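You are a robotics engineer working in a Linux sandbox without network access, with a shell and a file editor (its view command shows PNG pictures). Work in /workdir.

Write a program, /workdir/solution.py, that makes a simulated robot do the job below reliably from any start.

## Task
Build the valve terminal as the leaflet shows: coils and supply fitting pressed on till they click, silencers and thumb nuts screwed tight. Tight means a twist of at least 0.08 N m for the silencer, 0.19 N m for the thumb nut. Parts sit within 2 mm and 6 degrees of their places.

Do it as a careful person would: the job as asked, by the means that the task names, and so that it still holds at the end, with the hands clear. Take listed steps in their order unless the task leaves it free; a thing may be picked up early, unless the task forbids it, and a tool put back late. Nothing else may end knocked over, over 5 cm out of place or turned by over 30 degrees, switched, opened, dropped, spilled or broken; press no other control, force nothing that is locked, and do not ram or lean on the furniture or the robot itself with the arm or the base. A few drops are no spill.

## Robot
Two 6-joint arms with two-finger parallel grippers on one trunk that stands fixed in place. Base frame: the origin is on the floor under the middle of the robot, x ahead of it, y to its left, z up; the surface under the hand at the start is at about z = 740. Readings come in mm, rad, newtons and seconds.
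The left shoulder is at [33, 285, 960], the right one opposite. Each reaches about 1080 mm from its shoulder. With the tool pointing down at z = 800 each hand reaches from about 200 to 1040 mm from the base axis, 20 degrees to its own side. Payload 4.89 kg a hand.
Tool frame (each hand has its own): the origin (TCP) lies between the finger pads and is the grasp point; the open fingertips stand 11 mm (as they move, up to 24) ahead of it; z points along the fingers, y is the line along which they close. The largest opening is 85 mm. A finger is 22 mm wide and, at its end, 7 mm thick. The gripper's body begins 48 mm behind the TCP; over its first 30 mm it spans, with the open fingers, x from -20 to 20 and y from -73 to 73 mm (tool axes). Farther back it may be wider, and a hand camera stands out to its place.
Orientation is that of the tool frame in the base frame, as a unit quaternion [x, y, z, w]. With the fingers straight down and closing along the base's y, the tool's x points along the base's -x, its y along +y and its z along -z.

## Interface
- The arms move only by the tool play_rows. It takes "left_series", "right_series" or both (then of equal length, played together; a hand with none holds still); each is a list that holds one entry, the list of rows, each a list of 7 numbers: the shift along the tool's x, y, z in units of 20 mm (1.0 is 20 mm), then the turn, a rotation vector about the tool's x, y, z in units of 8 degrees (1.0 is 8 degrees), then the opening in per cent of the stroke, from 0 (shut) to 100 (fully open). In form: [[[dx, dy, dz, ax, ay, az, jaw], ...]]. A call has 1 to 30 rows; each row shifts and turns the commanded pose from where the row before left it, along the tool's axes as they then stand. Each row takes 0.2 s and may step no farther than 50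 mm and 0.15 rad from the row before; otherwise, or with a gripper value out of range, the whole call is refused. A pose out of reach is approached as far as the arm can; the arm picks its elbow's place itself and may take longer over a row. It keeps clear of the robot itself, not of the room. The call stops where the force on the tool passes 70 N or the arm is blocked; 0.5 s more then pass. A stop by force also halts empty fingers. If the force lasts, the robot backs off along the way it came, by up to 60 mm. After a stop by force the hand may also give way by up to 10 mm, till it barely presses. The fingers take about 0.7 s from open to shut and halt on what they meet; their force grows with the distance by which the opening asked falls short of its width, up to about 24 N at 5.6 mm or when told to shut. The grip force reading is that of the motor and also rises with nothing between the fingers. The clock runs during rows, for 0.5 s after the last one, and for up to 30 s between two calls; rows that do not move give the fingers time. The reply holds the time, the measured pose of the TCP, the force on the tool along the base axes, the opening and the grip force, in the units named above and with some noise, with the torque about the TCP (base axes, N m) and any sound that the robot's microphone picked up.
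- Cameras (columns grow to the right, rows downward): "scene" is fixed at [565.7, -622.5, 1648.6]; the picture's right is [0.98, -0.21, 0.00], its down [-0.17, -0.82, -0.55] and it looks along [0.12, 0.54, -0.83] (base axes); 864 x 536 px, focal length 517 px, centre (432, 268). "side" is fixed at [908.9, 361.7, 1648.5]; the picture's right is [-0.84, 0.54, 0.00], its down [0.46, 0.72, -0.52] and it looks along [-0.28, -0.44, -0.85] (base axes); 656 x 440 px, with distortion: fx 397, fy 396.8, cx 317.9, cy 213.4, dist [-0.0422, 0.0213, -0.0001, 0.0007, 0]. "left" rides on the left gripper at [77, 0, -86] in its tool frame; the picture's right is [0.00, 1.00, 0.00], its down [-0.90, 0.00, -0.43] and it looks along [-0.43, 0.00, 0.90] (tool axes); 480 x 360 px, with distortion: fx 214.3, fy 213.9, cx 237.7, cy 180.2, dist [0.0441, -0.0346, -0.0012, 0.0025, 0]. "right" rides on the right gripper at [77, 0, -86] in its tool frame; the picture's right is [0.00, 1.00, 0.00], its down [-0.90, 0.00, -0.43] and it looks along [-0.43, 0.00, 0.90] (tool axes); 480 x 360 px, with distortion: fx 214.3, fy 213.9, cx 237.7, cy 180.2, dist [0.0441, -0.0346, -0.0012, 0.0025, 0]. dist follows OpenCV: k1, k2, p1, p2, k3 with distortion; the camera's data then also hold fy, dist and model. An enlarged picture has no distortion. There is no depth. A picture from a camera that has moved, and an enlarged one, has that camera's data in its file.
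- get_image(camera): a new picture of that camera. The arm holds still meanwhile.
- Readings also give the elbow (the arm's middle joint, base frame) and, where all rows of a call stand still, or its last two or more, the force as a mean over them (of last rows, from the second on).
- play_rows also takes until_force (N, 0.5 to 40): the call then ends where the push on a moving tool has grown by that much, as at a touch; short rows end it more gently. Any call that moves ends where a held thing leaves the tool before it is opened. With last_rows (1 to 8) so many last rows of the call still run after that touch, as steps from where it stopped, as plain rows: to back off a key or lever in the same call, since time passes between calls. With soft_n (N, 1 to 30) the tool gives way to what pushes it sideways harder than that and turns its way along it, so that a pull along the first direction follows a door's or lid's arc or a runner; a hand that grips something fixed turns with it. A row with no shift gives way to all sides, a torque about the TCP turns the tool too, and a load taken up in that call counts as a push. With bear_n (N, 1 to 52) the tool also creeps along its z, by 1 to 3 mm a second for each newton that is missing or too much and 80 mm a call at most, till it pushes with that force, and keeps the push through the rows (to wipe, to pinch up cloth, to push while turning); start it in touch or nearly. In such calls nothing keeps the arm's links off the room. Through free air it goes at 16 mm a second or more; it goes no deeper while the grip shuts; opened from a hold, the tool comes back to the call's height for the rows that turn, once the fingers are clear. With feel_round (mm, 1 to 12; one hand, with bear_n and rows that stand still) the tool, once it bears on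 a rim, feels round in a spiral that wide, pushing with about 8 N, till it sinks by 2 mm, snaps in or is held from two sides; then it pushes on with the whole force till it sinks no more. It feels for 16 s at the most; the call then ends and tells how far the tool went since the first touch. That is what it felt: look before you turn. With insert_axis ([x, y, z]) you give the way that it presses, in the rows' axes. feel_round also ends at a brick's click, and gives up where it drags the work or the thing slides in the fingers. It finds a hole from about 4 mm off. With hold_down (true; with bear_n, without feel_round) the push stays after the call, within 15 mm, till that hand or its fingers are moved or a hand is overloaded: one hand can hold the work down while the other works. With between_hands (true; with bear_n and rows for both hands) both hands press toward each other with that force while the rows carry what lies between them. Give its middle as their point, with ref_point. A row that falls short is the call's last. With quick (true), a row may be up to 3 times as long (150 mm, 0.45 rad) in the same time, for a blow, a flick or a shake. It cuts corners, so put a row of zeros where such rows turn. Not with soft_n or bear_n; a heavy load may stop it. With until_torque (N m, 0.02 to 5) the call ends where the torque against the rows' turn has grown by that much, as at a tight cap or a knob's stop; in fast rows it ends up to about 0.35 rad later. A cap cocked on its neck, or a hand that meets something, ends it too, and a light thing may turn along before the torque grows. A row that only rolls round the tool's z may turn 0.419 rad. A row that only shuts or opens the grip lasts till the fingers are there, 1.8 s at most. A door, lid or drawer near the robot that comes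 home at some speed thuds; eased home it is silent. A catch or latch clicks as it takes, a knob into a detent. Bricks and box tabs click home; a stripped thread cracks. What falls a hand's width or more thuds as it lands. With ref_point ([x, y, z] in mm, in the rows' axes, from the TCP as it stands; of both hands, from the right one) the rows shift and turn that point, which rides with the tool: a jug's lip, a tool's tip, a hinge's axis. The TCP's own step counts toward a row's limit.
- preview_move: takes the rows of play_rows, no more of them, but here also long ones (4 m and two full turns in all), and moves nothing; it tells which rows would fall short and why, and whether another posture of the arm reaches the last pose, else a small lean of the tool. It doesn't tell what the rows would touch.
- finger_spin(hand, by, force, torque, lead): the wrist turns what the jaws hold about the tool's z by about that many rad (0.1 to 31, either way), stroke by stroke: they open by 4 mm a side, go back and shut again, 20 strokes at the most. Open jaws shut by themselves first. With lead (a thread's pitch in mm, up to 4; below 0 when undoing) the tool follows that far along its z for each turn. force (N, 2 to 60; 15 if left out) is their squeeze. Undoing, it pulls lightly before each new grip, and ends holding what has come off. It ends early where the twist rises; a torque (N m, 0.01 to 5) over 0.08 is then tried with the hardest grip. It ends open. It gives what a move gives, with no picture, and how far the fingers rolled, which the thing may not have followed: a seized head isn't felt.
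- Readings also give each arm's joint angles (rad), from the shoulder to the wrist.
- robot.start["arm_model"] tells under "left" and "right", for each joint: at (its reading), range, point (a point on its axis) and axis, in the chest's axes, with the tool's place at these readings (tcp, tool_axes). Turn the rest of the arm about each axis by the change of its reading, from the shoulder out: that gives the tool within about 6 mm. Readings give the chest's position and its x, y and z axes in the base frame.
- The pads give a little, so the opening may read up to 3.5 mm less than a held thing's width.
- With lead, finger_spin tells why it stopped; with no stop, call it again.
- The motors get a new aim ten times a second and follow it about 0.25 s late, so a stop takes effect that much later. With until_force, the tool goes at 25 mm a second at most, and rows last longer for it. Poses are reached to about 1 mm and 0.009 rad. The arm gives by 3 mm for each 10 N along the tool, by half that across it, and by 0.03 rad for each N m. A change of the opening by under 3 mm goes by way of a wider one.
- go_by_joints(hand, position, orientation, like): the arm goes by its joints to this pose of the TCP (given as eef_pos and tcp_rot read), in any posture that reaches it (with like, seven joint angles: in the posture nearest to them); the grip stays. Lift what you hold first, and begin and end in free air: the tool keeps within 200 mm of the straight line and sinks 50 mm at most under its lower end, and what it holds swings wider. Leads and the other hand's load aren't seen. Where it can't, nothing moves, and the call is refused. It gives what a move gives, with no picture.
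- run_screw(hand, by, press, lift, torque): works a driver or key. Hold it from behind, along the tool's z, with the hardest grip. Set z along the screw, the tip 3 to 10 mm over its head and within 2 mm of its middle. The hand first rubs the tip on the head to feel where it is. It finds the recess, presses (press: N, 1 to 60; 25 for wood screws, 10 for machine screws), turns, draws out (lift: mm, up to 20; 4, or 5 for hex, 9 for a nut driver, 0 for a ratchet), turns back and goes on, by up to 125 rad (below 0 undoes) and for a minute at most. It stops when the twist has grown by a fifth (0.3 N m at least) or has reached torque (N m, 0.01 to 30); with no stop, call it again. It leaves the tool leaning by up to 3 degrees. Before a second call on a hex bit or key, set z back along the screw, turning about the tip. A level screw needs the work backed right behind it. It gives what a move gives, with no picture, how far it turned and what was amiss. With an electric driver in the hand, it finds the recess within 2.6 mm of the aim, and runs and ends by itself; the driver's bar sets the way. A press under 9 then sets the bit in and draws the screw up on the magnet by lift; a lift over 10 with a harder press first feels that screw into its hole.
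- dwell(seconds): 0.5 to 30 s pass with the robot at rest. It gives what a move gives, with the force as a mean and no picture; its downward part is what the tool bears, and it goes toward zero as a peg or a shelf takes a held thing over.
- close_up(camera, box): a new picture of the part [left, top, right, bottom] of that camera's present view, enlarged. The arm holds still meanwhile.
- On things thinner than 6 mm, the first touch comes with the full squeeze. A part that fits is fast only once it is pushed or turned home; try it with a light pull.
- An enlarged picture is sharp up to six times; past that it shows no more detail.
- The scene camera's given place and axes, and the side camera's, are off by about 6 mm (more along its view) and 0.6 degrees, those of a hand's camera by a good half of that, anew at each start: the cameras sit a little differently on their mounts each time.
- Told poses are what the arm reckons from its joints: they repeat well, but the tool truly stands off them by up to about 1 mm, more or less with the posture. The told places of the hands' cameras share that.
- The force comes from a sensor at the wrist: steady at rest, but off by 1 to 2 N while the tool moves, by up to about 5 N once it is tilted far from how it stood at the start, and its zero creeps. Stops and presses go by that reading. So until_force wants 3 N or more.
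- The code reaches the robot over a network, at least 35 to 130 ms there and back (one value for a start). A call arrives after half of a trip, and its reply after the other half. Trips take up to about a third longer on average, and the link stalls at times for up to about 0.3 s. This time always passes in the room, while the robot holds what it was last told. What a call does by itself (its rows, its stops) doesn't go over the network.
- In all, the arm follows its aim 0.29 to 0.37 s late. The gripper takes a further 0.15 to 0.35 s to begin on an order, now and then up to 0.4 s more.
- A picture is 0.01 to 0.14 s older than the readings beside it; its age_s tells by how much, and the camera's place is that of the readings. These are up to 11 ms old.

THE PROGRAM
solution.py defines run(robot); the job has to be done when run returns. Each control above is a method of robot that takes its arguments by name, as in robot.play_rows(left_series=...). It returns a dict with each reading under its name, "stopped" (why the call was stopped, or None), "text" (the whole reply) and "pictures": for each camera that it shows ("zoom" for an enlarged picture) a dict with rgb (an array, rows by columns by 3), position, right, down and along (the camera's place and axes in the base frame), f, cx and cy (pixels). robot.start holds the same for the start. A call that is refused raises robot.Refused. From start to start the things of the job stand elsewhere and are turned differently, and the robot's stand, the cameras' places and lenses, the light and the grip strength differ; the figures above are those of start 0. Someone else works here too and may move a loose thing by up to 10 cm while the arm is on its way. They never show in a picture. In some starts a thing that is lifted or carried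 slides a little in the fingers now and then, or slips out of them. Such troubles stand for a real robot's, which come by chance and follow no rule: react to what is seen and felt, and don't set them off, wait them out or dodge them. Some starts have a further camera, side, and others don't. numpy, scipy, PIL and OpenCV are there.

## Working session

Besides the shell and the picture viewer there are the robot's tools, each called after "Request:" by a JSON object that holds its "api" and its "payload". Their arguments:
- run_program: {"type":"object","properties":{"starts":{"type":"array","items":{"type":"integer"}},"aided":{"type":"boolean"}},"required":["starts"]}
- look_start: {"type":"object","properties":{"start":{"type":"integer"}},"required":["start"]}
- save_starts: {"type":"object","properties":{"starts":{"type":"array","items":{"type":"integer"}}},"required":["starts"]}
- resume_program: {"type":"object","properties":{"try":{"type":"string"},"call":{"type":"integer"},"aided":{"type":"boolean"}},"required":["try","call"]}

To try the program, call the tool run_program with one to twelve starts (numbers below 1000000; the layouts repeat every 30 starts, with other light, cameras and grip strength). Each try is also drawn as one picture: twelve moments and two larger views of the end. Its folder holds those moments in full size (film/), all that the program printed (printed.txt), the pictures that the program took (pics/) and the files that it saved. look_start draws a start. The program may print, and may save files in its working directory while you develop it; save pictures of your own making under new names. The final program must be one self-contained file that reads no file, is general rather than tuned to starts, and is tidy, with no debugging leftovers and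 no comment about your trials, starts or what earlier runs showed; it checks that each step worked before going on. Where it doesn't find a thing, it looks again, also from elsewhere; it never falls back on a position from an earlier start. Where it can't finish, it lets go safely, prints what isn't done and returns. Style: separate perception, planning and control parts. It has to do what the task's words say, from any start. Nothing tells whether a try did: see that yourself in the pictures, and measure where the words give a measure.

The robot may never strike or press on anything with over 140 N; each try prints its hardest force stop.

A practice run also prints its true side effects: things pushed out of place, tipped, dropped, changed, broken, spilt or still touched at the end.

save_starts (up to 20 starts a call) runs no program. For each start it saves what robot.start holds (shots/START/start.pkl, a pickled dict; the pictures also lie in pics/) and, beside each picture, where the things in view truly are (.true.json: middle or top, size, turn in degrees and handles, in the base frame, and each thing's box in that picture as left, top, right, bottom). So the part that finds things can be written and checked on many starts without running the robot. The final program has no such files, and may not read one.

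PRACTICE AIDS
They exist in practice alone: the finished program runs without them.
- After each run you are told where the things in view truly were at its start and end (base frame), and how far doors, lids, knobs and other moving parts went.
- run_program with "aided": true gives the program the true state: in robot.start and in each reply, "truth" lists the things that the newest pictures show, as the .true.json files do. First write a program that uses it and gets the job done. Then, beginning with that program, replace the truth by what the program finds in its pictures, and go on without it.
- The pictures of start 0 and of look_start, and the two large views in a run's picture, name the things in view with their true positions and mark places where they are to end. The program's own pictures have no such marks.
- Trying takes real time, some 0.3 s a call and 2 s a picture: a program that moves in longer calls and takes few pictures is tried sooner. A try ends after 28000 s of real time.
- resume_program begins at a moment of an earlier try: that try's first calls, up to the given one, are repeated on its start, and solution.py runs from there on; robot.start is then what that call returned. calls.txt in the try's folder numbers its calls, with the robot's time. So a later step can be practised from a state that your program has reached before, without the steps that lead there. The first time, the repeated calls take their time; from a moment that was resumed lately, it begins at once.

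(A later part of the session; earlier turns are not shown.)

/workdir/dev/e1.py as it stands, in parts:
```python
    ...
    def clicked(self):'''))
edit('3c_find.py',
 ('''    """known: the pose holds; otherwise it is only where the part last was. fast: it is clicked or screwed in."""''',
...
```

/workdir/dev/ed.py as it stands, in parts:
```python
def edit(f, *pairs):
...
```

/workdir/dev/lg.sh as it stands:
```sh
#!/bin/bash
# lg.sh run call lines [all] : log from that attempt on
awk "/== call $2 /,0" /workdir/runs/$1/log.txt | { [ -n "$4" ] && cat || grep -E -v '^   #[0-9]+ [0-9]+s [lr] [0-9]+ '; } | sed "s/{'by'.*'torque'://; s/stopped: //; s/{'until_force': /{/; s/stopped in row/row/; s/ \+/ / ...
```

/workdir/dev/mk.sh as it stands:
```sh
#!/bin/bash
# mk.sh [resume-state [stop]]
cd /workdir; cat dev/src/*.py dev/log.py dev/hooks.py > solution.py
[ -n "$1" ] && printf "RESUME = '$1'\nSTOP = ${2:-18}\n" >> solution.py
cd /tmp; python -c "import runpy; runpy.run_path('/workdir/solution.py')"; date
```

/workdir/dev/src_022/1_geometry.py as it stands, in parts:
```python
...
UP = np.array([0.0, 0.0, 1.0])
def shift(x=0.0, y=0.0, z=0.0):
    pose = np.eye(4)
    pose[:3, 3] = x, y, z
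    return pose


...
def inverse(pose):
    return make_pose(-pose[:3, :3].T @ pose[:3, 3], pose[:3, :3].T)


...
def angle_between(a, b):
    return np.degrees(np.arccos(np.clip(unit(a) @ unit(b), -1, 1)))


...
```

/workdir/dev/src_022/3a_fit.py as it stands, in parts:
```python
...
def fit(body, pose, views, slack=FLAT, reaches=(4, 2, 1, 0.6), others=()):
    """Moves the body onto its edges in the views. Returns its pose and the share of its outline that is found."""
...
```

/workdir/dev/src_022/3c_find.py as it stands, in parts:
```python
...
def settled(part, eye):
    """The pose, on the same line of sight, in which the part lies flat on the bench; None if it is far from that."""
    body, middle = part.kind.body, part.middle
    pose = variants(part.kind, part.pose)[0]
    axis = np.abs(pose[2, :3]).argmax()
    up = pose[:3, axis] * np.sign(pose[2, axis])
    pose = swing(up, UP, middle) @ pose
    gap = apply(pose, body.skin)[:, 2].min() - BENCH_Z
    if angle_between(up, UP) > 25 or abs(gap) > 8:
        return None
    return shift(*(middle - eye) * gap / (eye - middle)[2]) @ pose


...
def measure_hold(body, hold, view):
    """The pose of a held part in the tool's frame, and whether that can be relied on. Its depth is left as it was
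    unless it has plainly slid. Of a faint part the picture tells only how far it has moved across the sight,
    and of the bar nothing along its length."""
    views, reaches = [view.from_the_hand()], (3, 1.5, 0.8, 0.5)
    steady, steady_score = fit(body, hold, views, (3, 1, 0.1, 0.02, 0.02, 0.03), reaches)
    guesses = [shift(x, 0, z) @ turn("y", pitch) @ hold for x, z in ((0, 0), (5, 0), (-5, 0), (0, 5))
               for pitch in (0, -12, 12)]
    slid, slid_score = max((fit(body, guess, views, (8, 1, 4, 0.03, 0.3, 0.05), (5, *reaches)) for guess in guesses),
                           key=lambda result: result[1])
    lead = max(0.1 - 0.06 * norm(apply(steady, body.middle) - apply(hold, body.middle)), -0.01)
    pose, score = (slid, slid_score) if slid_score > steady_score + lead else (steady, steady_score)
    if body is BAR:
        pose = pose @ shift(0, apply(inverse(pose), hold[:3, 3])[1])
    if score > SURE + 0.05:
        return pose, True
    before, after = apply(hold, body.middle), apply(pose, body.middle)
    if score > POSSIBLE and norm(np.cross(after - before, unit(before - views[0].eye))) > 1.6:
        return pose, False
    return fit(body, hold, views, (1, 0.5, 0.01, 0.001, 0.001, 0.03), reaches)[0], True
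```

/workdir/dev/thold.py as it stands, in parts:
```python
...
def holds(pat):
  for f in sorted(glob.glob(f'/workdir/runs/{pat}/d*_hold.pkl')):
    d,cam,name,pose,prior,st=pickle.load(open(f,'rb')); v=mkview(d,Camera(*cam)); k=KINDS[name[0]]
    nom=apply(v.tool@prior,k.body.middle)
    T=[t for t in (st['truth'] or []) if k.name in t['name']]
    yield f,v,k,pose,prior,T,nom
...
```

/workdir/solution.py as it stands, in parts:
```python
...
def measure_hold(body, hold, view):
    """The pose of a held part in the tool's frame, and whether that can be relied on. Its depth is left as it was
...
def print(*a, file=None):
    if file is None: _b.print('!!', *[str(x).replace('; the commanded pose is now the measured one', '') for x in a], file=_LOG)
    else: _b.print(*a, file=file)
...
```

```bash
cd /workdir/dev; cat > e.py <<'EOF'
from ed import edit
edit('3c_find.py',
('''    """The pose, on the same line of sight, in which the part lies flat on the bench; None if it is far from that."""
''','''    """The pose, on the same line of sight, in which the part lies level, and on the bench if it is close to it.
    None if the part is far from level."""
'''),
('''    if angle_between(up, UP) > 25 or abs(gap) > 8:
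        return None
    return shift(''', '''    if angle_between(up, UP) > 25:
        return None
    return pose if abs(gap) > 8 else shift('''),
(('    slid, slid_score = max((fit(body, guess', '    lead = max'), '''    slides = (fit(body, guess, views, (8, 1, 4, 0.03, 0.3, 0.05), (5, *reaches)) for guess in guesses)
    slid, slid_score = max(((pose, score) for pose, score in slides if (pose @ inverse(hold))[2, 3] > -3),
                           key=lambda result: result[1], default=(hold, 0.0))
'''),
('''Its depth is left as it was
    unless it has plainly slid. Of a faint part the picture tells only how far it has moved across the sight,
    and of the bar nothing along its length."""''', '''Its depth is left as it was
    unless it has plainly slid, which it doesn't do into the hand. Of a faint part the picture tells only how far it
    has moved across the sight, and of the bar nothing along its length."""'''))
EOF
python e.py; cat thold.py; cat sum.sh; cat hooks.py | head -120; W=230 ./lg.sh 022_start71 1 1 >/dev/null; grep -n "clamp bar" ../runs/022_start71/log.txt | cut -c1-260 | head -40
```

```text
from data import *
def holds(pat):
  for f in sorted(glob.glob(f'/workdir/runs/{pat}/d*_hold.pkl')):
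    d,cam,name,pose,prior,st=pickle.load(open(f,'rb')); v=mkview(d,Camera(*cam)); k=KINDS[name[0]]
    nom=apply(v.tool@prior,k.body.middle)
    T=[t for t in (st['truth'] or []) if k.name in t['name']]
    yield f,v,k,pose,prior,T,nom
if __name__=='__main__':
  for f,v,k,pose,prior,T,nom in holds(sys.argv[1]):
    if not T: continue
    t=min(T,key=lambda t:norm(t['centre']-nom)); e=(t['centre']-nom)@v.tool[:3,:3]
    m=(apply(pose,k.body.middle)-nom)@v.tool[:3,:3]
    if norm(e)<25 and (norm(e)>float(sys.argv[2]) or norm(m)>1.5): print(f[14:-9],k.name,'true',e.round(1),'tilt',t['tilt'],'| meas',m.round(1),'tilt %.0f'%tilt(pose))
#!/bin/bash
# sum.sh NNN : troubles of each start of that run
for d in /workdir/runs/$1_start*; do echo "--- $(basename $d) $(grep == $d/log.txt | tail -1)"; awk '/^== call/{c=$3" b"$5} /^(!!|CRASH|survey)/{print c, $0}' $d/log.txt | sed 's/!! Trouble: //; s/hand didn.t get to its place (stopped in row [0-9]* ([a-z]* hand)//' | grep -v 'survey 18$' | cut -c1-150 | head -${2:-14}; done

# ---- dev hooks ----
import builtins as _b, random
def print(*a, file=None):
    if file is None: _b.print('!!', *[str(x).replace('; the commanded pose is now the measured one', '') for x in a], file=_LOG)
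    else: _b.print(*a, file=file)
_last = {}
def _wrap(owner, name, after=None, before=None):
    real = owner[name] if isinstance(owner, dict) else getattr(owner, name)
    def f(*a, **k):
        c = before(*a, **k) if before else None
        r = real(*a, **k)
        if after: after(r, c, *a, **k)
        return r
    owner.__setitem__(name, f) if isinstance(owner, dict) else setattr(owner, name, f)
def _fit(r, c, body, pose, views, *a, **k): _last.update(fit=(body, pose, r, views))
_wrap(globals(), 'fit', _fit)
_wrap(globals(), 'verify', lambda r, c, kind, pose, *a: _last.update(refine=(pose, r)))
_wrap(Arm, 'photograph', lambda r, c, *a, **k: _last.update(view=r))
def _raw(v): return dict(rgb=v.rgb, f=v.f, centre=v.centre, tool=v.tool, opening=v.opening), (v.camera.mount, v.camera.tint, v.camera.level)
def _state(job):
    W = job.world; built = {job.planner.seats.index(s): W.parts.index(p) for s, p in job.planner.built.items()} if job.planner else {}
    return dict(M=W.manifold, L=W.leaflet, order=_last['order'], parts=[(p.kind.name, p.pose, p.score, p.known, p.fast, p.seated) for p in W.parts], built=built,
                cams=[(a.camera.mount, a.camera.tint, a.camera.level, a.jaw) for a in job.cell.arms], aims=[a.aim for a in job.cell.arms], truth=job.robot.last.get('truth'))
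def _keep(tag, v, body, pose, others=(), prior=None):
    snap(tag, v, [Placed(body, pose)], others)
    name = [k.name for k in _KINDS.values() if k.body is body]
    if name: pickle.dump((*_raw(v), name, pose, prior, _state(_last['job'])), open(f'd{_N[0]:03d}_{tag}.pkl', 'wb'))
_KINDS = {k.name: k for k in [SUPPLY_FITTING, SILENCERS, SEAL_PLATES, *VALVES.values(), COILS, CLAMP_BAR, THUMB_NUTS]}
def _s(p): return f'{p.kind.name}{p.middle.round()}t{tilt(p.pose):.0f}s{p.score:.2f}'
def _look(r, c, cell, arm, p): _keep('look', _last['view'], *p.placed, cell.world.things(p), c); log(f'look d{_N[0]}', _s(p), 'moved', sb(c, p.pose).round(1), r)
_wrap(Cell, 'look_at', _look, lambda cell, arm, p: p.pose)
def _hold(r, c, body, hold, v): _keep('hold', v, body, v.tool @ r[0], (), hold); log(f'hold d{_N[0]}', sb(hold, r[0]).round(1), r[1], fit(body, r[0], [v.from_the_hand()], (.01,) * 6, (.5,))[1])
_wrap(globals(), 'measure_hold', _hold)
def _loc(r, c, cell, arm, things, *a):
    b, p, res, vs = _last['fit']; _keep('base', vs[0], b, res[0], [o for o in cell.world.things() if not any(o.pose is t.pose for t in things)]); log(f'base d{_N[0]}', sb(p, res[0]).round(1), res[1])
_wrap(Cell, 'locate', _loc)
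_confirm = Job.confirm
def _conf(job, arm, seat):
    try: return _confirm(job, arm, seat)
    finally:
        p, r = _last['refine']; _keep('done', _last['view'], *r.placed, job.world.things(job.part), p); log(f'confirm d{_N[0]}', r.kind.name, sb(p, r.pose).round(1), r.score)
Job.confirm = _conf
_wrap(Job, 'approach', lambda t, c, job, plan: log('pick', job.part.kind.name, t.arm.hand, 'final' if t.final else f'relay to {t.target[:3, 3].round()} tilt {tilt(t.target):.0f}', 'w', t.grasp.width, t.grasp.opening, 'lean', round(180 - tilt(t.grasp.tool)), 'cost', round(t.cost), '' if t.grasp.exact else 'rough'))
_wrap(Job, 'feel_in', lambda r, c, job, arm, seat, tool, hops: log('in', seat.kind.name, r, sb(tool, arm.tool)[:3].round(1), 'calls', job.robot.n - c), lambda job, *a: job.robot.n)
def _rev(views, c, cell, point, *a):
    _N[0] += 1; pickle.dump(([_raw(v) for v in views], c[1], _state(_last['job'])), open(f'd{_N[0]:03d}_views.pkl', 'wb'))
    log(f'review d{_N[0]}', point[:2].round(), len(views), f'{_time.process_time() - c[2]:.0f}s', *[_s(p) if p.known else 'GONE ' + p.kind.name for p, (k, m) in zip(cell.world.parts, c[0]) if k != p.known or norm(m - p.middle) > 4])
_wrap(Cell, 'review', _rev, lambda cell, *a: ([(p.known, p.middle) for p in cell.world.parts], _state(_last['job']), _time.process_time()))
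_wrap(globals(), 'find_stray', lambda r, c, *a: log('stray', _s(r), f'{_time.process_time() - c:.0f}s'), lambda *a: _time.process_time())
def _fp(r, c, views, wanted, *a):
    if len(wanted) == 18: pickle.dump(([_raw(v) for v in views], _state(_last['job']), None), open('d000_views.pkl', 'wb'))
_wrap(globals(), 'find_parts', _fp)
_wrap(Cell, 'survey', lambda r, c, cell: log('survey', sum(p.known for p in cell.world.parts), *[_s(p) for p in cell.world.parts if not p.sure]))
_wrap(Cell, 'calibrate', lambda r, c, cell, arm: log('calibrated', arm.hand, r[:3, 3], sb(CAMERA_MOUNT, arm.camera.mount), _last['fit'][2][1]))
_wrap(Cell, 'read_leaflet', lambda r, c, cell: (log('order', r), _last.update(order=r)))
def _dump(job, *a):
    if not job.planner or not job.robot.n: return
    log(f'== call {job.robot.n} built {len(job.planner.built)} sim {job.robot.last["time"]:.0f}s real {_time.time() - job.robot.t0:.0f}s cpu {_time.process_time():.0f}s')
    pickle.dump(_state(job), open(f'state{job.robot.n}.pkl', 'wb'))
def _before(job, *a):
    _dump(job)
    if len(job.planner.built) >= STOP or _time.time() - job.robot.t0 > LIMIT: raise Lost('dev stop')
_wrap(Job, 'attempt', before=_before)
_wrap(Job, 'finish', before=_dump)
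_wrap(Job, '__init__', lambda r, c, job, robot: _last.update(job=job))
_run = run
RESUME, STOP, LIMIT = None, 99, 3000
def run(robot):
    try: _dev(robot)
    except Exception: log('CRASH', traceback.format_exc()); _b.print('CRASH')
def _dev(robot):
    robot = Spy(robot); robot.last = robot.start
    if not RESUME: return _run(robot)
    first = pickle.load(open(f"/workdir/shots/{int(RESUME.split('start')[1].split('/')[0]) % 30}/start.pkl", 'rb'))
    robot.start = {**first, **robot.start, 'pictures': first['pictures']}
    d = pickle.load(open('/workdir/runs/' + RESUME, 'rb')); _last['order'] = d['order']
    job = Job(robot); W = job.cell.world = World(d['M'], d['L']); steps = leaflet_steps(d['order']); job.planner = Planner(W, job.cell.arms, steps)
    W.parts = [Part(_KINDS[n], *r) for n, *r in d['parts']]; job.planner.built = {job.planner.seats[i]: W.parts[j] for i, j in d['built'].items()}
    for p in job.planner.built.values(): p.seated = True
    for a, c in zip(job.cell.arms, d['cams']): a.camera.mount, a.camera.tint, a.camera.level, a.jaw = c
    if 'experiment' in globals(): return experiment(job)
    try: job.fill_seats(steps[2][0])
    except Lost as e: print('Giving up', e)
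    job.finish()
432:look d80 clamp bar[533.  95. 751.]t1s0.87 moved [ 1.   0.1 -2.6  1.   0.  -0.4] True
433:pick clamp bar right final w 16 30.0 lean 1 cost 2 
443:!! Trouble: the clamp bar has slid too far in the fingers
450:review d83 [670.  96.] 2 2s GONE clamp bar
455:stray clamp bar[670.  96. 802.]t0s0.92 0s
457:look d85 clamp bar[670.  96. 804.]t0s0.72 moved [-0.1  0.4  2.6 -0.   0.  -0. ] True
458:pick clamp bar right final w 16 26.0 lean 0 cost 5 
460:confirm d87 clamp bar [ 0.5  0.5 -0.  -0.   0.  -0.1] 0.78
```

```bash
cd /workdir/dev; cat > thold2.py <<'EOF'
from thold import *
n=0
for f,v,k,pose,prior,T,nom in holds(sys.argv[1]):
    dz=(pose@inverse(prior))[2,3]; n+=1
    if dz<-1.5:
        p2,ok=measure_hold(k.body,prior,v)
        print(f[14:-9],k.name,'old',(pose@inverse(prior))[:3,3].round(1),'new',(p2@inverse(prior))[:3,3].round(1),ok)
print(n)
EOF
export OMP_NUM_THREADS=1 OPENBLAS_NUM_THREADS=1; timeout 550 python -u thold2.py '02*'; du -sh ../runs; df -h /workdir | tail -1; ./mk.sh; python -c "import ast;ast.parse(open('/workdir/solution.py').read())"
```

```text
439
4.5G	../runs
/dev/vda        252G  6.0G   76G   8% /
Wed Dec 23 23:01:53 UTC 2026
```

```bash
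cd /workdir/dev; sed -i 's/    dz=(pose@/    pose=inverse(v.tool)@pose; dz=(pose@/' thold2.py; export OMP_NUM_THREADS=1 OPENBLAS_NUM_THREADS=1; timeout 550 python -u thold2.py '02*'
```

```text
022_start71/d047 gold valve old [-0.1 -0.2 -1.7] new [-0.1 -0.2 -1.7] True
022_start71/d081 clamp bar old [ 0.1 -0.1 -6. ] new [-1.   0.3  0. ] True
439
```

Request:
{"api": "run_program", "payload": {"starts": [93,95,96,98,99,100,102,103,105,106,107,108]}}

```text
start 93: the program ran to its end; ended at 1589 s after 530 calls; force stops 0; side effects: none; picture: runs/023_start93/film.png
truly, at the start (base frame, mm): seal plate middle [731.0, 199.0, 742.0], turned -68.0 degrees; blue valve middle [782.0, 106.0, 760.0], turned 89.0 degrees; seal plate middle [598.0, 224.0, 742.0], turned -93.0 degrees; red valve middle [880.0, 301.0, 760.0], turned -124.0 degrees; seal plate middle [601.0, 158.0, 744.0], turned -96.0 degrees; gold valve middle [884.0, -26.0, 760.0], turned -45.0 degrees; seal plate middle [761.0, 148.0, 742.0], turned -89.0 degrees; blue valve middle [875.0, 202.0, 760.0], turned -137.0 degrees; clamp bar middle [636.0, -103.0, 754.0], turned -88.0 degrees; solenoid coil middle [899.0, -266.0, 754.0], turned 8.0 degrees; solenoid coil middle [891.0, -134.0, 754.0], turned -51.0 degrees; solenoid coil middle [844.0, -370.0, 754.0], turned 77.0 degrees; solenoid coil middle [837.0, -425.0, 754.0], turned 99.0 degrees; silencer middle [871.0, -194.0, 761.0], turned -116.0 degrees; thumb nut middle [739.0, -379.0, 747.0], turned 3.0 degrees; silencer middle [850.0, -283.0, 761.0], turned 148.0 degrees
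truly, at the end (base frame, mm): seal plate middle [772.0, -48.0, 766.0], turned -90.0 degrees; blue valve middle [787.0, -162.0, 789.0], turned -90.0 degrees; seal plate middle [772.0, -124.0, 766.0], turned -90.0 degrees; red valve middle [786.0, -86.0, 789.0], turned -89.0 degrees; seal plate middle [772.0, -162.0, 766.0], turned -90.0 degrees; gold valve middle [786.0, -124.0, 789.0], turned -90.0 degrees; seal plate middle [772.0, -86.0, 766.0], turned -90.0 degrees; blue valve middle [786.0, -48.0, 789.0], turned -89.0 degrees; clamp bar middle [770.0, -105.0, 802.0], turned -90.0 degrees; solenoid coil middle [818.0, -124.0, 797.0], turned -89.0 degrees; solenoid coil middle [819.0, -162.0, 797.0], turned -90.0 degrees; solenoid coil middle [818.0, -47.0, 797.0], turned -89.0 degrees; solenoid coil middle [818.0, -85.0, 797.0], turned -90.0 degrees; silencer middle [800.0, 32.0, 785.0], turned -146.0 degrees; thumb nut middle [770.0, -205.0, 812.0], turned -29.0 degrees; silencer middle [800.0, -242.0, 785.0], turned 122.0 degrees

start 95: the program ran to its end; ended at 1633 s after 551 calls; force stops 0; side effects: none; picture: runs/023_start95/film.png
truly, at the start (base frame, mm): seal plate middle [729.0, 339.0, 742.0], turned -90.0 degrees; blue valve middle [664.0, 423.0, 760.0], turned 31.0 degrees; seal plate middle [580.0, 330.0, 753.0], turned -89.0 degrees; red valve middle [809.0, 262.0, 760.0], turned 83.0 degrees; seal plate middle [676.0, 222.0, 742.0], turned -68.0 degrees; gold valve middle [816.0, 168.0, 760.0], turned -4.0 degrees; seal plate middle [596.0, 207.0, 753.0], turned -101.0 degrees; blue valve middle [649.0, 117.0, 760.0], turned -28.0 degrees; clamp bar middle [574.0, 11.0, 754.0], turned -90.0 degrees; solenoid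 coil middle [661.0, -262.0, 754.0], turned -109.0 degrees; solenoid coil middle [764.0, -294.0, 754.0], turned -79.0 degrees; solenoid coil middle [845.0, 57.0, 754.0], turned -92.0 degrees; solenoid coil middle [852.0, -132.0, 754.0], turned -24.0 degrees; silencer middle [655.0, -179.0, 761.0], turned 3.0 degrees; thumb nut middle [818.0, -51.0, 747.0], turned -103.0 degrees; silencer middle [860.0, -265.0, 761.0], turned 152.0 degrees
truly, at the end (base frame, mm): seal plate middle [722.0, 52.0, 766.0], turned 90.0 degrees; blue valve middle [737.0, -62.0, 789.0], turned -90.0 degrees; seal plate middle [722.0, -24.0, 766.0], turned -90.0 degrees; red valve middle [737.0, 14.0, 789.0], turned -89.0 degrees; seal plate middle [722.0, 14.0, 766.0], turned -90.0 degrees; gold valve middle [736.0, -24.0, 789.0], turned -90.0 degrees; seal plate middle [722.0, -62.0, 766.0], turned 90.0 degrees; blue valve middle [736.0, 52.0, 789.0], turned -90.0 degrees; clamp bar middle [720.0, -6.0, 802.0], turned -90.0 degrees; solenoid coil middle [769.0, 14.0, 797.0], turned -89.0 degrees; solenoid coil middle [768.0, 52.0, 797.0], turned -90.0 degrees; solenoid coil middle [769.0, -62.0, 797.0], turned -90.0 degrees; solenoid coil middle [768.0, -24.0, 797.0], turned -90.0 degrees; silencer middle [750.0, 132.0, 785.0], turned 11.0 degrees; thumb nut middle [720.0, -105.0, 812.0], turned -154.0 degrees; silencer middle [750.0, -142.0, 785.0], turned 162.0 degrees

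start 96: the program ran to its end; ended at 1386 s after 461 calls; force stops 0; side effects: none; picture: runs/023_start96/film.png
truly, at the start (base frame, mm): seal plate middle [544.0, 297.0, 753.0], turned -89.0 degrees; blue valve middle [487.0, 33.0, 760.0], turned -9.0 degrees; seal plate middle [653.0, 157.0, 742.0], turned -87.0 degrees; red valve middle [573.0, 48.0, 760.0], turned 5.0 degrees; seal plate middle [617.0, 196.0, 742.0], turned -94.0 degrees; gold valve middle [779.0, -122.0, 760.0], turned -25.0 degrees; seal plate middle [556.0, 134.0, 753.0], turned -75.0 degrees; blue valve middle [665.0, 257.0, 760.0], turned 111.0 degrees; clamp bar middle [533.0, -55.0, 754.0], turned -90.0 degrees; solenoid coil middle [716.0, -249.0, 754.0], turned 104.0 degrees; solenoid coil middle [600.0, -197.0, 754.0], turned -170.0 degrees; solenoid coil middle [773.0, -17.0, 754.0], turned 25.0 degrees; solenoid coil middle [615.0, -404.0, 754.0], turned -63.0 degrees; silencer middle [508.0, -354.0, 761.0], turned -29.0 degrees; thumb nut middle [480.0, -133.0, 747.0], turned 2.0 degrees; silencer middle [693.0, -376.0, 761.0], turned -88.0 degrees
truly, at the end (base frame, mm): seal plate middle [672.0, 2.0, 766.0], turned 90.0 degrees; blue valve middle [686.0, 2.0, 789.0], turned -90.0 degrees; seal plate middle [672.0, -74.0, 766.0], turned -90.0 degrees; red valve middle [686.0, -36.0, 789.0], turned -89.0 degrees; seal plate middle [672.0, -112.0, 766.0], turned -90.0 degrees; gold valve middle [687.0, -74.0, 789.0], turned -90.0 degrees; seal plate middle [672.0, -36.0, 766.0], turned -90.0 degrees; blue valve middle [687.0, -112.0, 789.0], turned -90.0 degrees; clamp bar middle [670.0, -55.0, 802.0], turned -90.0 degrees; solenoid coil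 middle [719.0, -112.0, 797.0], turned -90.0 degrees; solenoid coil middle [719.0, -74.0, 797.0], turned -90.0 degrees; solenoid coil middle [718.0, -35.0, 797.0], turned -89.0 degrees; solenoid coil middle [718.0, 2.0, 797.0], turned -90.0 degrees; silencer middle [700.0, 82.0, 785.0], turned 14.0 degrees; thumb nut middle [670.0, 45.0, 812.0], turned -60.0 degrees; silencer middle [700.0, -192.0, 785.0], turned -90.0 degrees

start 98: the program ran to its end; ended at 1385 s after 463 calls; force stops 0; side effects: none; picture: runs/023_start98/film.png
truly, at the start (base frame, mm): seal plate middle [607.0, 477.0, 742.0], turned -75.0 degrees; blue valve middle [718.0, 308.0, 760.0], turned 117.0 degrees; seal plate middle [601.0, 387.0, 742.0], turned -92.0 degrees; red valve middle [489.0, 513.0, 760.0], turned -41.0 degrees; seal plate middle [544.0, 350.0, 753.0], turned -93.0 degrees; gold valve middle [717.0, 445.0, 760.0], turned 19.0 degrees; seal plate middle [558.0, 231.0, 742.0], turned -121.0 degrees; blue valve middle [790.0, 424.0, 760.0], turned 17.0 degrees; clamp bar middle [562.0, 76.0, 751.0], turned -97.0 degrees; solenoid coil middle [801.0, 106.0, 754.0], turned 159.0 degrees; solenoid coil middle [769.0, 25.0, 754.0], turned -177.0 degrees; solenoid coil middle [778.0, -30.0, 754.0], turned 136.0 degrees; solenoid coil middle [596.0, -168.0, 754.0], turned 16.0 degrees; silencer middle [884.0, -132.0, 761.0], turned 146.0 degrees; thumb nut middle [471.0, -92.0, 747.0], turned 35.0 degrees; silencer middle [756.0, -101.0, 761.0], turned -9.0 degrees
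truly, at the end (base frame, mm): seal plate middle [672.0, 38.0, 766.0], turned -90.0 degrees; blue valve middle [687.0, 38.0, 789.0], turned -90.0 degrees; seal plate middle [672.0, 76.0, 766.0], turned -90.0 degrees; red valve middle [686.0, 114.0, 789.0], turned -89.0 degrees; seal plate middle [672.0, 114.0, 766.0], turned -90.0 degrees; gold valve middle [687.0, 76.0, 789.0], turned -91.0 degrees; seal plate middle [672.0, 152.0, 766.0], turned -90.0 degrees; blue valve middle [686.0, 152.0, 789.0], turned -89.0 degrees; clamp bar middle [670.0, 94.0, 802.0], turned -90.0 degrees; solenoid coil middle [718.0, 114.0, 797.0], turned -90.0 degrees; solenoid coil middle [719.0, 38.0, 797.0], turned -90.0 degrees; solenoid coil middle [718.0, 152.0, 797.0], turned -90.0 degrees; solenoid coil middle [719.0, 75.0, 797.0], turned -90.0 degrees; silencer middle [700.0, -42.0, 785.0], turned 145.0 degrees; thumb nut middle [670.0, 195.0, 812.0], turned 84.0 degrees; silencer middle [700.0, 232.0, 785.0], turned -3.0 degrees

start 99: the program ran to its end; ended at 1424 s after 460 calls; force stops 0; side effects: none; picture: runs/023_start99/film.png
truly, at the start (base frame, mm): seal plate middle [719.0, 330.0, 742.0], turned -107.0 degrees; blue valve middle [534.0, 48.0, 760.0], turned 166.0 degrees; seal plate middle [577.0, 290.0, 752.0], turned -90.0 degrees; red valve middle [809.0, 124.0, 760.0], turned 18.0 degrees; seal plate middle [593.0, 244.0, 753.0], turned -91.0 degrees; gold valve middle [727.0, 235.0, 760.0], turned 151.0 degrees; seal plate middle [577.0, 183.0, 752.0], turned -85.0 degrees; blue valve middle [797.0, 275.0, 760.0], turned 4.0 degrees; clamp bar middle [588.0, 12.0, 754.0], turned -90.0 degrees; solenoid coil middle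 [799.0, -214.0, 754.0], turned 177.0 degrees; solenoid coil middle [739.0, -242.0, 754.0], turned -175.0 degrees; solenoid coil middle [533.0, -251.0, 754.0], turned -156.0 degrees; solenoid coil middle [811.0, -299.0, 754.0], turned -79.0 degrees; silencer middle [687.0, -204.0, 761.0], turned 23.0 degrees; thumb nut middle [632.0, -8.0, 747.0], turned 165.0 degrees; silencer middle [825.0, -122.0, 761.0], turned -66.0 degrees
truly, at the end (base frame, mm): seal plate middle [722.0, 52.0, 766.0], turned 90.0 degrees; blue valve middle [736.0, 52.0, 789.0], turned -90.0 degrees; seal plate middle [722.0, -62.0, 766.0], turned 90.0 degrees; red valve middle [736.0, 14.0, 789.0], turned -89.0 degrees; seal plate middle [722.0, 14.0, 766.0], turned -90.0 degrees; gold valve middle [737.0, -24.0, 789.0], turned -90.0 degrees; seal plate middle [722.0, -24.0, 766.0], turned -90.0 degrees; blue valve middle [737.0, -62.0, 789.0], turned -90.0 degrees; clamp bar middle [720.0, -5.0, 802.0], turned -90.0 degrees; solenoid coil middle [769.0, -62.0, 797.0], turned -90.0 degrees; solenoid coil middle [769.0, -24.0, 797.0], turned -90.0 degrees; solenoid coil middle [768.0, 15.0, 797.0], turned -89.0 degrees; solenoid coil middle [768.0, 52.0, 797.0], turned -90.0 degrees; silencer middle [750.0, 132.0, 785.0], turned 27.0 degrees; thumb nut middle [720.0, 95.0, 812.0], turned 133.0 degrees; silencer middle [750.0, -142.0, 785.0], turned -67.0 degrees

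start 100: the program ran to its end; ended at 1472 s after 516 calls; force stops 0; side effects: none; picture: runs/023_start100/film.png
truly, at the start (base frame, mm): seal plate middle [548.0, 320.0, 749.0], turned -90.0 degrees; blue valve middle [760.0, 17.0, 760.0], turned -12.0 degrees; seal plate middle [556.0, 248.0, 753.0], turned -88.0 degrees; red valve middle [661.0, 264.0, 760.0], turned -142.0 degrees; seal plate middle [529.0, 181.0, 753.0], turned -90.0 degrees; gold valve middle [625.0, 143.0, 760.0], turned 173.0 degrees; seal plate middle [511.0, 116.0, 742.0], turned -99.0 degrees; blue valve middle [477.0, 305.0, 760.0], turned 177.0 degrees; clamp bar middle [505.0, -64.0, 750.0], turned -99.0 degrees; solenoid coil middle [563.0, -148.0, 754.0], turned 96.0 degrees; solenoid coil middle [829.0, -432.0, 754.0], turned -131.0 degrees; solenoid coil middle [727.0, -229.0, 754.0], turned 34.0 degrees; solenoid coil middle [790.0, -312.0, 754.0], turned 24.0 degrees; silencer middle [727.0, -362.0, 761.0], turned 89.0 degrees; thumb nut middle [638.0, -260.0, 747.0], turned 8.0 degrees; silencer middle [691.0, -334.0, 761.0], turned 82.0 degrees
truly, at the end (base frame, mm): seal plate middle [672.0, -112.0, 766.0], turned 90.0 degrees; blue valve middle [686.0, 2.0, 789.0], turned -90.0 degrees; seal plate middle [672.0, 2.0, 766.0], turned 90.0 degrees; red valve middle [687.0, -36.0, 789.0], turned -90.0 degrees; seal plate middle [672.0, -74.0, 766.0], turned -89.0 degrees; gold valve middle [686.0, -74.0, 789.0], turned -89.0 degrees; seal plate middle [672.0, -36.0, 766.0], turned -90.0 degrees; blue valve middle [686.0, -112.0, 789.0], turned -90.0 degrees; clamp bar middle [670.0, -55.0, 802.0], turned -90.0 degrees; solenoid coil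 middle [718.0, 1.0, 797.0], turned -90.0 degrees; solenoid coil middle [719.0, -36.0, 797.0], turned -90.0 degrees; solenoid coil middle [718.0, -73.0, 797.0], turned -89.0 degrees; solenoid coil middle [718.0, -112.0, 797.0], turned -90.0 degrees; silencer middle [700.0, 82.0, 785.0], turned 60.0 degrees; thumb nut middle [670.0, 45.0, 812.0], turned -71.0 degrees; silencer middle [700.0, -192.0, 785.0], turned 82.0 degrees

start 102: the program ran to its end; ended at 1875 s after 672 calls; force stops 0; side effects: none; picture: runs/023_start102/film.png
truly, at the start (base frame, mm): seal plate middle [796.0, 351.0, 742.0], turned -109.0 degrees; blue valve middle [917.0, 95.0, 760.0], turned 174.0 degrees; seal plate middle [703.0, 394.0, 753.0], turned -106.0 degrees; red valve middle [855.0, 416.0, 760.0], turned -71.0 degrees; seal plate middle [805.0, 297.0, 742.0], turned -91.0 degrees; gold valve middle [768.0, 201.0, 760.0], turned -7.0 degrees; seal plate middle [682.0, 211.0, 744.0], turned -71.0 degrees; blue valve middle [971.0, 378.0, 760.0], turned -82.0 degrees; clamp bar middle [661.0, 34.0, 750.0], turned -101.0 degrees; solenoid coil middle [862.0, -204.0, 754.0], turned 177.0 degrees; solenoid coil middle [688.0, -108.0, 754.0], turned -78.0 degrees; solenoid coil middle [936.0, -69.0, 754.0], turned -73.0 degrees; solenoid coil middle [741.0, -36.0, 754.0], turned 29.0 degrees; silencer middle [631.0, -180.0, 761.0], turned 86.0 degrees; thumb nut middle [736.0, -255.0, 747.0], turned -58.0 degrees; silencer middle [745.0, -144.0, 761.0], turned 127.0 degrees
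truly, at the end (base frame, mm): seal plate middle [822.0, 26.0, 766.0], turned -90.0 degrees; blue valve middle [836.0, -12.0, 789.0], turned -90.0 degrees; seal plate middle [822.0, 102.0, 766.0], turned 90.0 degrees; red valve middle [836.0, 64.0, 789.0], turned -90.0 degrees; seal plate middle [822.0, 64.0, 766.0], turned -90.0 degrees; gold valve middle [836.0, 26.0, 789.0], turned -91.0 degrees; seal plate middle [822.0, -12.0, 766.0], turned -90.0 degrees; blue valve middle [836.0, 102.0, 789.0], turned -90.0 degrees; clamp bar middle [820.0, 45.0, 802.0], turned 90.0 degrees; solenoid coil middle [868.0, 25.0, 797.0], turned -90.0 degrees; solenoid coil middle [868.0, 102.0, 797.0], turned -90.0 degrees; solenoid coil middle [868.0, 64.0, 797.0], turned -90.0 degrees; solenoid coil middle [868.0, -12.0, 797.0], turned -90.0 degrees; silencer middle [850.0, 182.0, 785.0], turned 27.0 degrees; thumb nut middle [820.0, -55.0, 812.0], turned -54.0 degrees; silencer middle [850.0, -92.0, 785.0], turned 134.0 degrees

start 103: the program ran to its end; ended at 1559 s after 514 calls; force stops 0; side effects: none; picture: runs/023_start103/film.png
truly, at the start (base frame, mm): seal plate middle [726.0, 287.0, 742.0], turned -104.0 degrees; blue valve middle [876.0, -42.0, 760.0], turned -135.0 degrees; seal plate middle [645.0, 323.0, 753.0], turned -100.0 degrees; red valve middle [744.0, 377.0, 760.0], turned -103.0 degrees; seal plate middle [695.0, 241.0, 744.0], turned -96.0 degrees; gold valve middle [831.0, 234.0, 760.0], turned -29.0 degrees; seal plate middle [627.0, 141.0, 742.0], turned -99.0 degrees; blue valve middle [702.0, 108.0, 760.0], turned 4.0 degrees; clamp bar middle [605.0, -17.0, 743.0], turned -91.0 degrees; solenoid coil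 middle [994.0, -269.0, 754.0], turned 45.0 degrees; solenoid coil middle [889.0, -289.0, 754.0], turned 5.0 degrees; solenoid coil middle [751.0, -247.0, 754.0], turned -114.0 degrees; solenoid coil middle [696.0, -80.0, 754.0], turned -120.0 degrees; silencer middle [805.0, -275.0, 761.0], turned -107.0 degrees; thumb nut middle [592.0, -240.0, 747.0], turned -103.0 degrees; silencer middle [670.0, 7.0, 761.0], turned -179.0 degrees
truly, at the end (base frame, mm): seal plate middle [772.0, -24.0, 766.0], turned -90.0 degrees; blue valve middle [787.0, 52.0, 789.0], turned -89.0 degrees; seal plate middle [772.0, 14.0, 766.0], turned -90.0 degrees; red valve middle [786.0, 14.0, 789.0], turned -89.0 degrees; seal plate middle [772.0, -62.0, 766.0], turned -90.0 degrees; gold valve middle [786.0, -24.0, 789.0], turned -89.0 degrees; seal plate middle [772.0, 52.0, 766.0], turned -90.0 degrees; blue valve middle [786.0, -62.0, 789.0], turned -90.0 degrees; clamp bar middle [770.0, -6.0, 802.0], turned -90.0 degrees; solenoid coil middle [818.0, -62.0, 797.0], turned -90.0 degrees; solenoid coil middle [818.0, -23.0, 797.0], turned -89.0 degrees; solenoid coil middle [818.0, 15.0, 797.0], turned -89.0 degrees; solenoid coil middle [819.0, 53.0, 797.0], turned -90.0 degrees; silencer middle [800.0, -142.0, 785.0], turned -88.0 degrees; thumb nut middle [770.0, -105.0, 812.0], turned -105.0 degrees; silencer middle [800.0, 132.0, 785.0], turned -177.0 degrees

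start 105: the program ran to its end; ended at 1669 s after 627 calls; force stops 0; side effects: none; picture: runs/023_start105/film.png
truly, at the start (base frame, mm): seal plate middle [750.0, 283.0, 742.0], turned -96.0 degrees; blue valve middle [809.0, 116.0, 760.0], turned 58.0 degrees; seal plate middle [669.0, 225.0, 752.0], turned -93.0 degrees; red valve middle [620.0, 41.0, 760.0], turned -97.0 degrees; seal plate middle [654.0, 179.0, 753.0], turned -87.0 degrees; gold valve middle [951.0, 230.0, 760.0], turned -71.0 degrees; seal plate middle [624.0, 121.0, 751.0], turned -84.0 degrees; blue valve middle [783.0, 201.0, 760.0], turned -81.0 degrees; clamp bar middle [600.0, -103.0, 743.0], turned -86.0 degrees; solenoid coil middle [875.0, -66.0, 754.0], turned 173.0 degrees; solenoid coil middle [880.0, -375.0, 754.0], turned -7.0 degrees; solenoid coil middle [697.0, -203.0, 754.0], turned 143.0 degrees; solenoid coil middle [905.0, -456.0, 754.0], turned -100.0 degrees; silencer middle [905.0, -111.0, 761.0], turned -132.0 degrees; thumb nut middle [671.0, -68.0, 747.0], turned 27.0 degrees; silencer middle [883.0, -151.0, 761.0], turned -44.0 degrees
truly, at the end (base frame, mm): seal plate middle [772.0, -49.0, 766.0], turned 90.0 degrees; blue valve middle [786.0, -162.0, 789.0], turned -89.0 degrees; seal plate middle [772.0, -124.0, 766.0], turned -90.0 degrees; red valve middle [787.0, -86.0, 789.0], turned -89.0 degrees; seal plate middle [772.0, -86.0, 766.0], turned -90.0 degrees; gold valve middle [787.0, -124.0, 789.0], turned -90.0 degrees; seal plate middle [772.0, -162.0, 766.0], turned -90.0 degrees; blue valve middle [786.0, -48.0, 789.0], turned -90.0 degrees; clamp bar middle [770.0, -105.0, 802.0], turned -90.0 degrees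; solenoid coil middle [819.0, -124.0, 797.0], turned -90.0 degrees; solenoid coil middle [818.0, -162.0, 797.0], turned -90.0 degrees; solenoid coil middle [819.0, -85.0, 797.0], turned -89.0 degrees; solenoid coil middle [818.0, -48.0, 797.0], turned -90.0 degrees; silencer middle [800.0, -242.0, 785.0], turned -141.0 degrees; thumb nut middle [770.0, -5.0, 812.0], turned -64.0 degrees; silencer middle [800.0, 32.0, 785.0], turned -22.0 degrees

start 106: the program ran to its end; ended at 1450 s after 489 calls; force stops 0; side effects: none; picture: runs/023_start106/film.png
truly, at the start (base frame, mm): seal plate middle [648.0, 395.0, 753.0], turned -90.0 degrees; blue valve middle [641.0, 466.0, 760.0], turned 27.0 degrees; seal plate middle [644.0, 344.0, 753.0], turned -96.0 degrees; red valve middle [775.0, 411.0, 760.0], turned -128.0 degrees; seal plate middle [649.0, 287.0, 753.0], turned -91.0 degrees; gold valve middle [848.0, 228.0, 760.0], turned -103.0 degrees; seal plate middle [737.0, 252.0, 742.0], turned -118.0 degrees; blue valve middle [690.0, 150.0, 760.0], turned 16.0 degrees; clamp bar middle [591.0, 63.0, 743.0], turned -84.0 degrees; solenoid coil middle [882.0, -147.0, 754.0], turned -170.0 degrees; solenoid coil middle [885.0, -223.0, 754.0], turned -13.0 degrees; solenoid coil middle [593.0, -297.0, 754.0], turned 153.0 degrees; solenoid coil middle [608.0, -121.0, 754.0], turned 112.0 degrees; silencer middle [698.0, -104.0, 761.0], turned -123.0 degrees; thumb nut middle [826.0, -184.0, 747.0], turned -148.0 degrees; silencer middle [889.0, 22.0, 761.0], turned -31.0 degrees
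truly, at the end (base frame, mm): seal plate middle [772.0, 26.0, 766.0], turned -90.0 degrees; blue valve middle [786.0, -12.0, 789.0], turned -90.0 degrees; seal plate middle [772.0, 63.0, 766.0], turned -90.0 degrees; red valve middle [786.0, 64.0, 789.0], turned -89.0 degrees; seal plate middle [772.0, 102.0, 766.0], turned 90.0 degrees; gold valve middle [786.0, 26.0, 789.0], turned -90.0 degrees; seal plate middle [772.0, -12.0, 766.0], turned -90.0 degrees; blue valve middle [786.0, 102.0, 789.0], turned -89.0 degrees; clamp bar middle [770.0, 45.0, 802.0], turned -90.0 degrees; solenoid coil middle [818.0, 26.0, 797.0], turned -90.0 degrees; solenoid coil middle [818.0, -12.0, 797.0], turned -90.0 degrees; solenoid coil middle [818.0, 64.0, 797.0], turned -90.0 degrees; solenoid coil middle [818.0, 103.0, 797.0], turned -89.0 degrees; silencer middle [800.0, 182.0, 785.0], turned -134.0 degrees; thumb nut middle [770.0, -55.0, 812.0], turned -153.0 degrees; silencer middle [800.0, -92.0, 785.0], turned -82.0 degrees

start 107: the program ran to its end; ended at 1444 s after 501 calls; force stops 0; side effects: none; picture: runs/023_start107/film.png
truly, at the start (base frame, mm): seal plate middle [640.0, 440.0, 753.0], turned -92.0 degrees; blue valve middle [766.0, 449.0, 760.0], turned -152.0 degrees; seal plate middle [656.0, 402.0, 753.0], turned -93.0 degrees; red valve middle [867.0, 308.0, 760.0], turned 76.0 degrees; seal plate middle [752.0, 340.0, 742.0], turned -67.0 degrees; gold valve middle [896.0, 200.0, 760.0], turned 11.0 degrees; seal plate middle [606.0, 255.0, 742.0], turned -77.0 degrees; blue valve middle [1002.0, 480.0, 760.0], turned -112.0 degrees; clamp bar middle [658.0, 110.0, 754.0], turned -95.0 degrees; solenoid coil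 middle [912.0, -235.0, 754.0], turned 4.0 degrees; solenoid coil middle [696.0, -197.0, 754.0], turned -56.0 degrees; solenoid coil middle [884.0, -160.0, 754.0], turned 120.0 degrees; solenoid coil middle [698.0, -93.0, 754.0], turned -101.0 degrees; silencer middle [848.0, -117.0, 761.0], turned 167.0 degrees; thumb nut middle [877.0, 67.0, 747.0], turned -29.0 degrees; silencer middle [680.0, -50.0, 761.0], turned -11.0 degrees
truly, at the end (base frame, mm): seal plate middle [772.0, 152.0, 766.0], turned 90.0 degrees; blue valve middle [786.0, 152.0, 789.0], turned -90.0 degrees; seal plate middle [772.0, 76.0, 766.0], turned -89.0 degrees; red valve middle [786.0, 114.0, 789.0], turned -89.0 degrees; seal plate middle [772.0, 114.0, 766.0], turned -90.0 degrees; gold valve middle [786.0, 76.0, 789.0], turned -89.0 degrees; seal plate middle [772.0, 38.0, 766.0], turned 90.0 degrees; blue valve middle [787.0, 38.0, 789.0], turned -90.0 degrees; clamp bar middle [770.0, 95.0, 802.0], turned -90.0 degrees; solenoid coil middle [818.0, 76.0, 797.0], turned -89.0 degrees; solenoid coil middle [818.0, 115.0, 797.0], turned -89.0 degrees; solenoid coil middle [819.0, 38.0, 797.0], turned -90.0 degrees; solenoid coil middle [818.0, 152.0, 797.0], turned -90.0 degrees; silencer middle [800.0, -42.0, 785.0], turned -178.0 degrees; thumb nut middle [770.0, -5.0, 812.0], turned -48.0 degrees; silencer middle [800.0, 232.0, 785.0], turned 12.0 degrees

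start 108: the program ran to its end; ended at 1763 s after 555 calls; force stops 0; side effects: none; picture: runs/023_start108/film.png
truly, at the start (base frame, mm): seal plate middle [535.0, 378.0, 742.0], turned -86.0 degrees; blue valve middle [478.0, 83.0, 760.0], turned -156.0 degrees; seal plate middle [554.0, 310.0, 753.0], turned -85.0 degrees; red valve middle [654.0, 207.0, 760.0], turned 116.0 degrees; seal plate middle [526.0, 261.0, 752.0], turned -85.0 degrees; gold valve middle [817.0, 323.0, 760.0], turned 95.0 degrees; seal plate middle [570.0, 113.0, 742.0], turned -114.0 degrees; blue valve middle [656.0, 324.0, 760.0], turned -91.0 degrees; clamp bar middle [572.0, -81.0, 748.0], turned -73.0 degrees; solenoid coil middle [611.0, -258.0, 754.0], turned 158.0 degrees; solenoid coil middle [796.0, -309.0, 754.0], turned -84.0 degrees; solenoid coil middle [493.0, -99.0, 754.0], turned 175.0 degrees; solenoid coil middle [680.0, -270.0, 754.0], turned 31.0 degrees; silencer middle [646.0, -175.0, 748.0], turned -91.0 degrees; thumb nut middle [677.0, -328.0, 747.0], turned 35.0 degrees; silencer middle [746.0, -115.0, 761.0], turned -76.0 degrees
truly, at the end (base frame, mm): seal plate middle [672.0, -24.0, 766.0], turned -90.0 degrees; blue valve middle [686.0, -62.0, 789.0], turned -90.0 degrees; seal plate middle [672.0, 14.0, 766.0], turned -90.0 degrees; red valve middle [687.0, 14.0, 789.0], turned -89.0 degrees; seal plate middle [672.0, -62.0, 766.0], turned -90.0 degrees; gold valve middle [687.0, -24.0, 789.0], turned -89.0 degrees; seal plate middle [672.0, 52.0, 766.0], turned 90.0 degrees; blue valve middle [686.0, 52.0, 789.0], turned -89.0 degrees; clamp bar middle [670.0, -5.0, 802.0], turned -90.0 degrees; solenoid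 coil middle [719.0, -24.0, 797.0], turned -90.0 degrees; solenoid coil middle [718.0, 53.0, 797.0], turned -90.0 degrees; solenoid coil middle [719.0, 15.0, 797.0], turned -89.0 degrees; solenoid coil middle [718.0, -62.0, 797.0], turned -90.0 degrees; silencer middle [700.0, -142.0, 785.0], turned 153.0 degrees; thumb nut middle [670.0, -105.0, 812.0], turned -76.0 degrees; silencer middle [700.0, 132.0, 785.0], turned -92.0 degrees
```

```bash
cd /workdir/dev; ./sum.sh 023 24
```

```text
--- 023_start100 == call 515 built 18 sim 1467s real 1200s cpu 103s
 survey 17 seal plate[672. -56. 743.]t0s0.00
515 b18 !! The valve terminal is built.
--- 023_start102 == call 671 built 18 sim 1869s real 1511s cpu 199s
56 b0 the supply fitting isn't in its place
327 b12 the left : the held thing left the tool)
358 b13 the right : the held thing left the tool)
393 b14 the coil slipped out
393 b14 the right : the held thing left the tool)
529 b14 the right : the held thing left the tool)
671 b18 !! The valve terminal is built.
--- 023_start103 == call 513 built 18 sim 1554s real 1263s cpu 106s
170 b5 the left : the held thing left the tool)
357 b13 the fingers missed the coil
513 b18 !! The valve terminal is built.
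--- 023_start105 == call 626 built 18 sim 1664s real 1295s cpu 99s
73 b1 the silencer didn't go onto its seat
454 b13 the right : the held thing left the tool)
626 b18 !! The valve terminal is built.
--- 023_start106 == call 488 built 18 sim 1445s real 1168s cpu 94s
300 b11 the coil has slid too far in the fingers
488 b18 !! The valve terminal is built.
--- 023_start107 == call 500 built 18 sim 1439s real 1159s cpu 91s
190 b6 the seal plate has slid too far in the fingers
348 b13 the coil isn't where it was
500 b18 !! The valve terminal is built.
--- 023_start108 == call 554 built 18 sim 1758s real 1548s cpu 308s
 survey 17 silencer[ 646. -173.  748.]t90s0.50 seal plate[671.  -4. 743.]t0s0.00 clamp bar[550. -32. 749.]t90s0.62
554 b18 !! The valve terminal is built.
--- 023_start93 == call 529 built 18 sim 1585s real 1266s cpu 106s
56 b0 the supply fitting isn't in its place
529 b18 !! The valve terminal is built.
--- 023_start95 == call 550 built 18 sim 1627s real 1327s cpu 177s
 survey 17 seal plate[722.  -5. 743.]t0s0.00 coil[ 764. -294.  754.]t0s0.61
130 b3 the left : the held thing left the tool)
174 b3 the fingers missed the seal plate
223 b5 the left : the held thing left the tool)
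257 b6 the fingers met something beside the seal plate
550 b18 !! The valve terminal is built.
--- 023_start96 == call 460 built 18 sim 1381s real 1111s cpu 90s
460 b18 !! The valve terminal is built.
--- 023_start98 == call 462 built 18 sim 1380s real 1129s cpu 98s
462 b18 !! The valve terminal is built.
--- 023_start99 == call 459 built 18 sim 1419s real 1149s cpu 89s
459 b18 !! The valve terminal is built.
```

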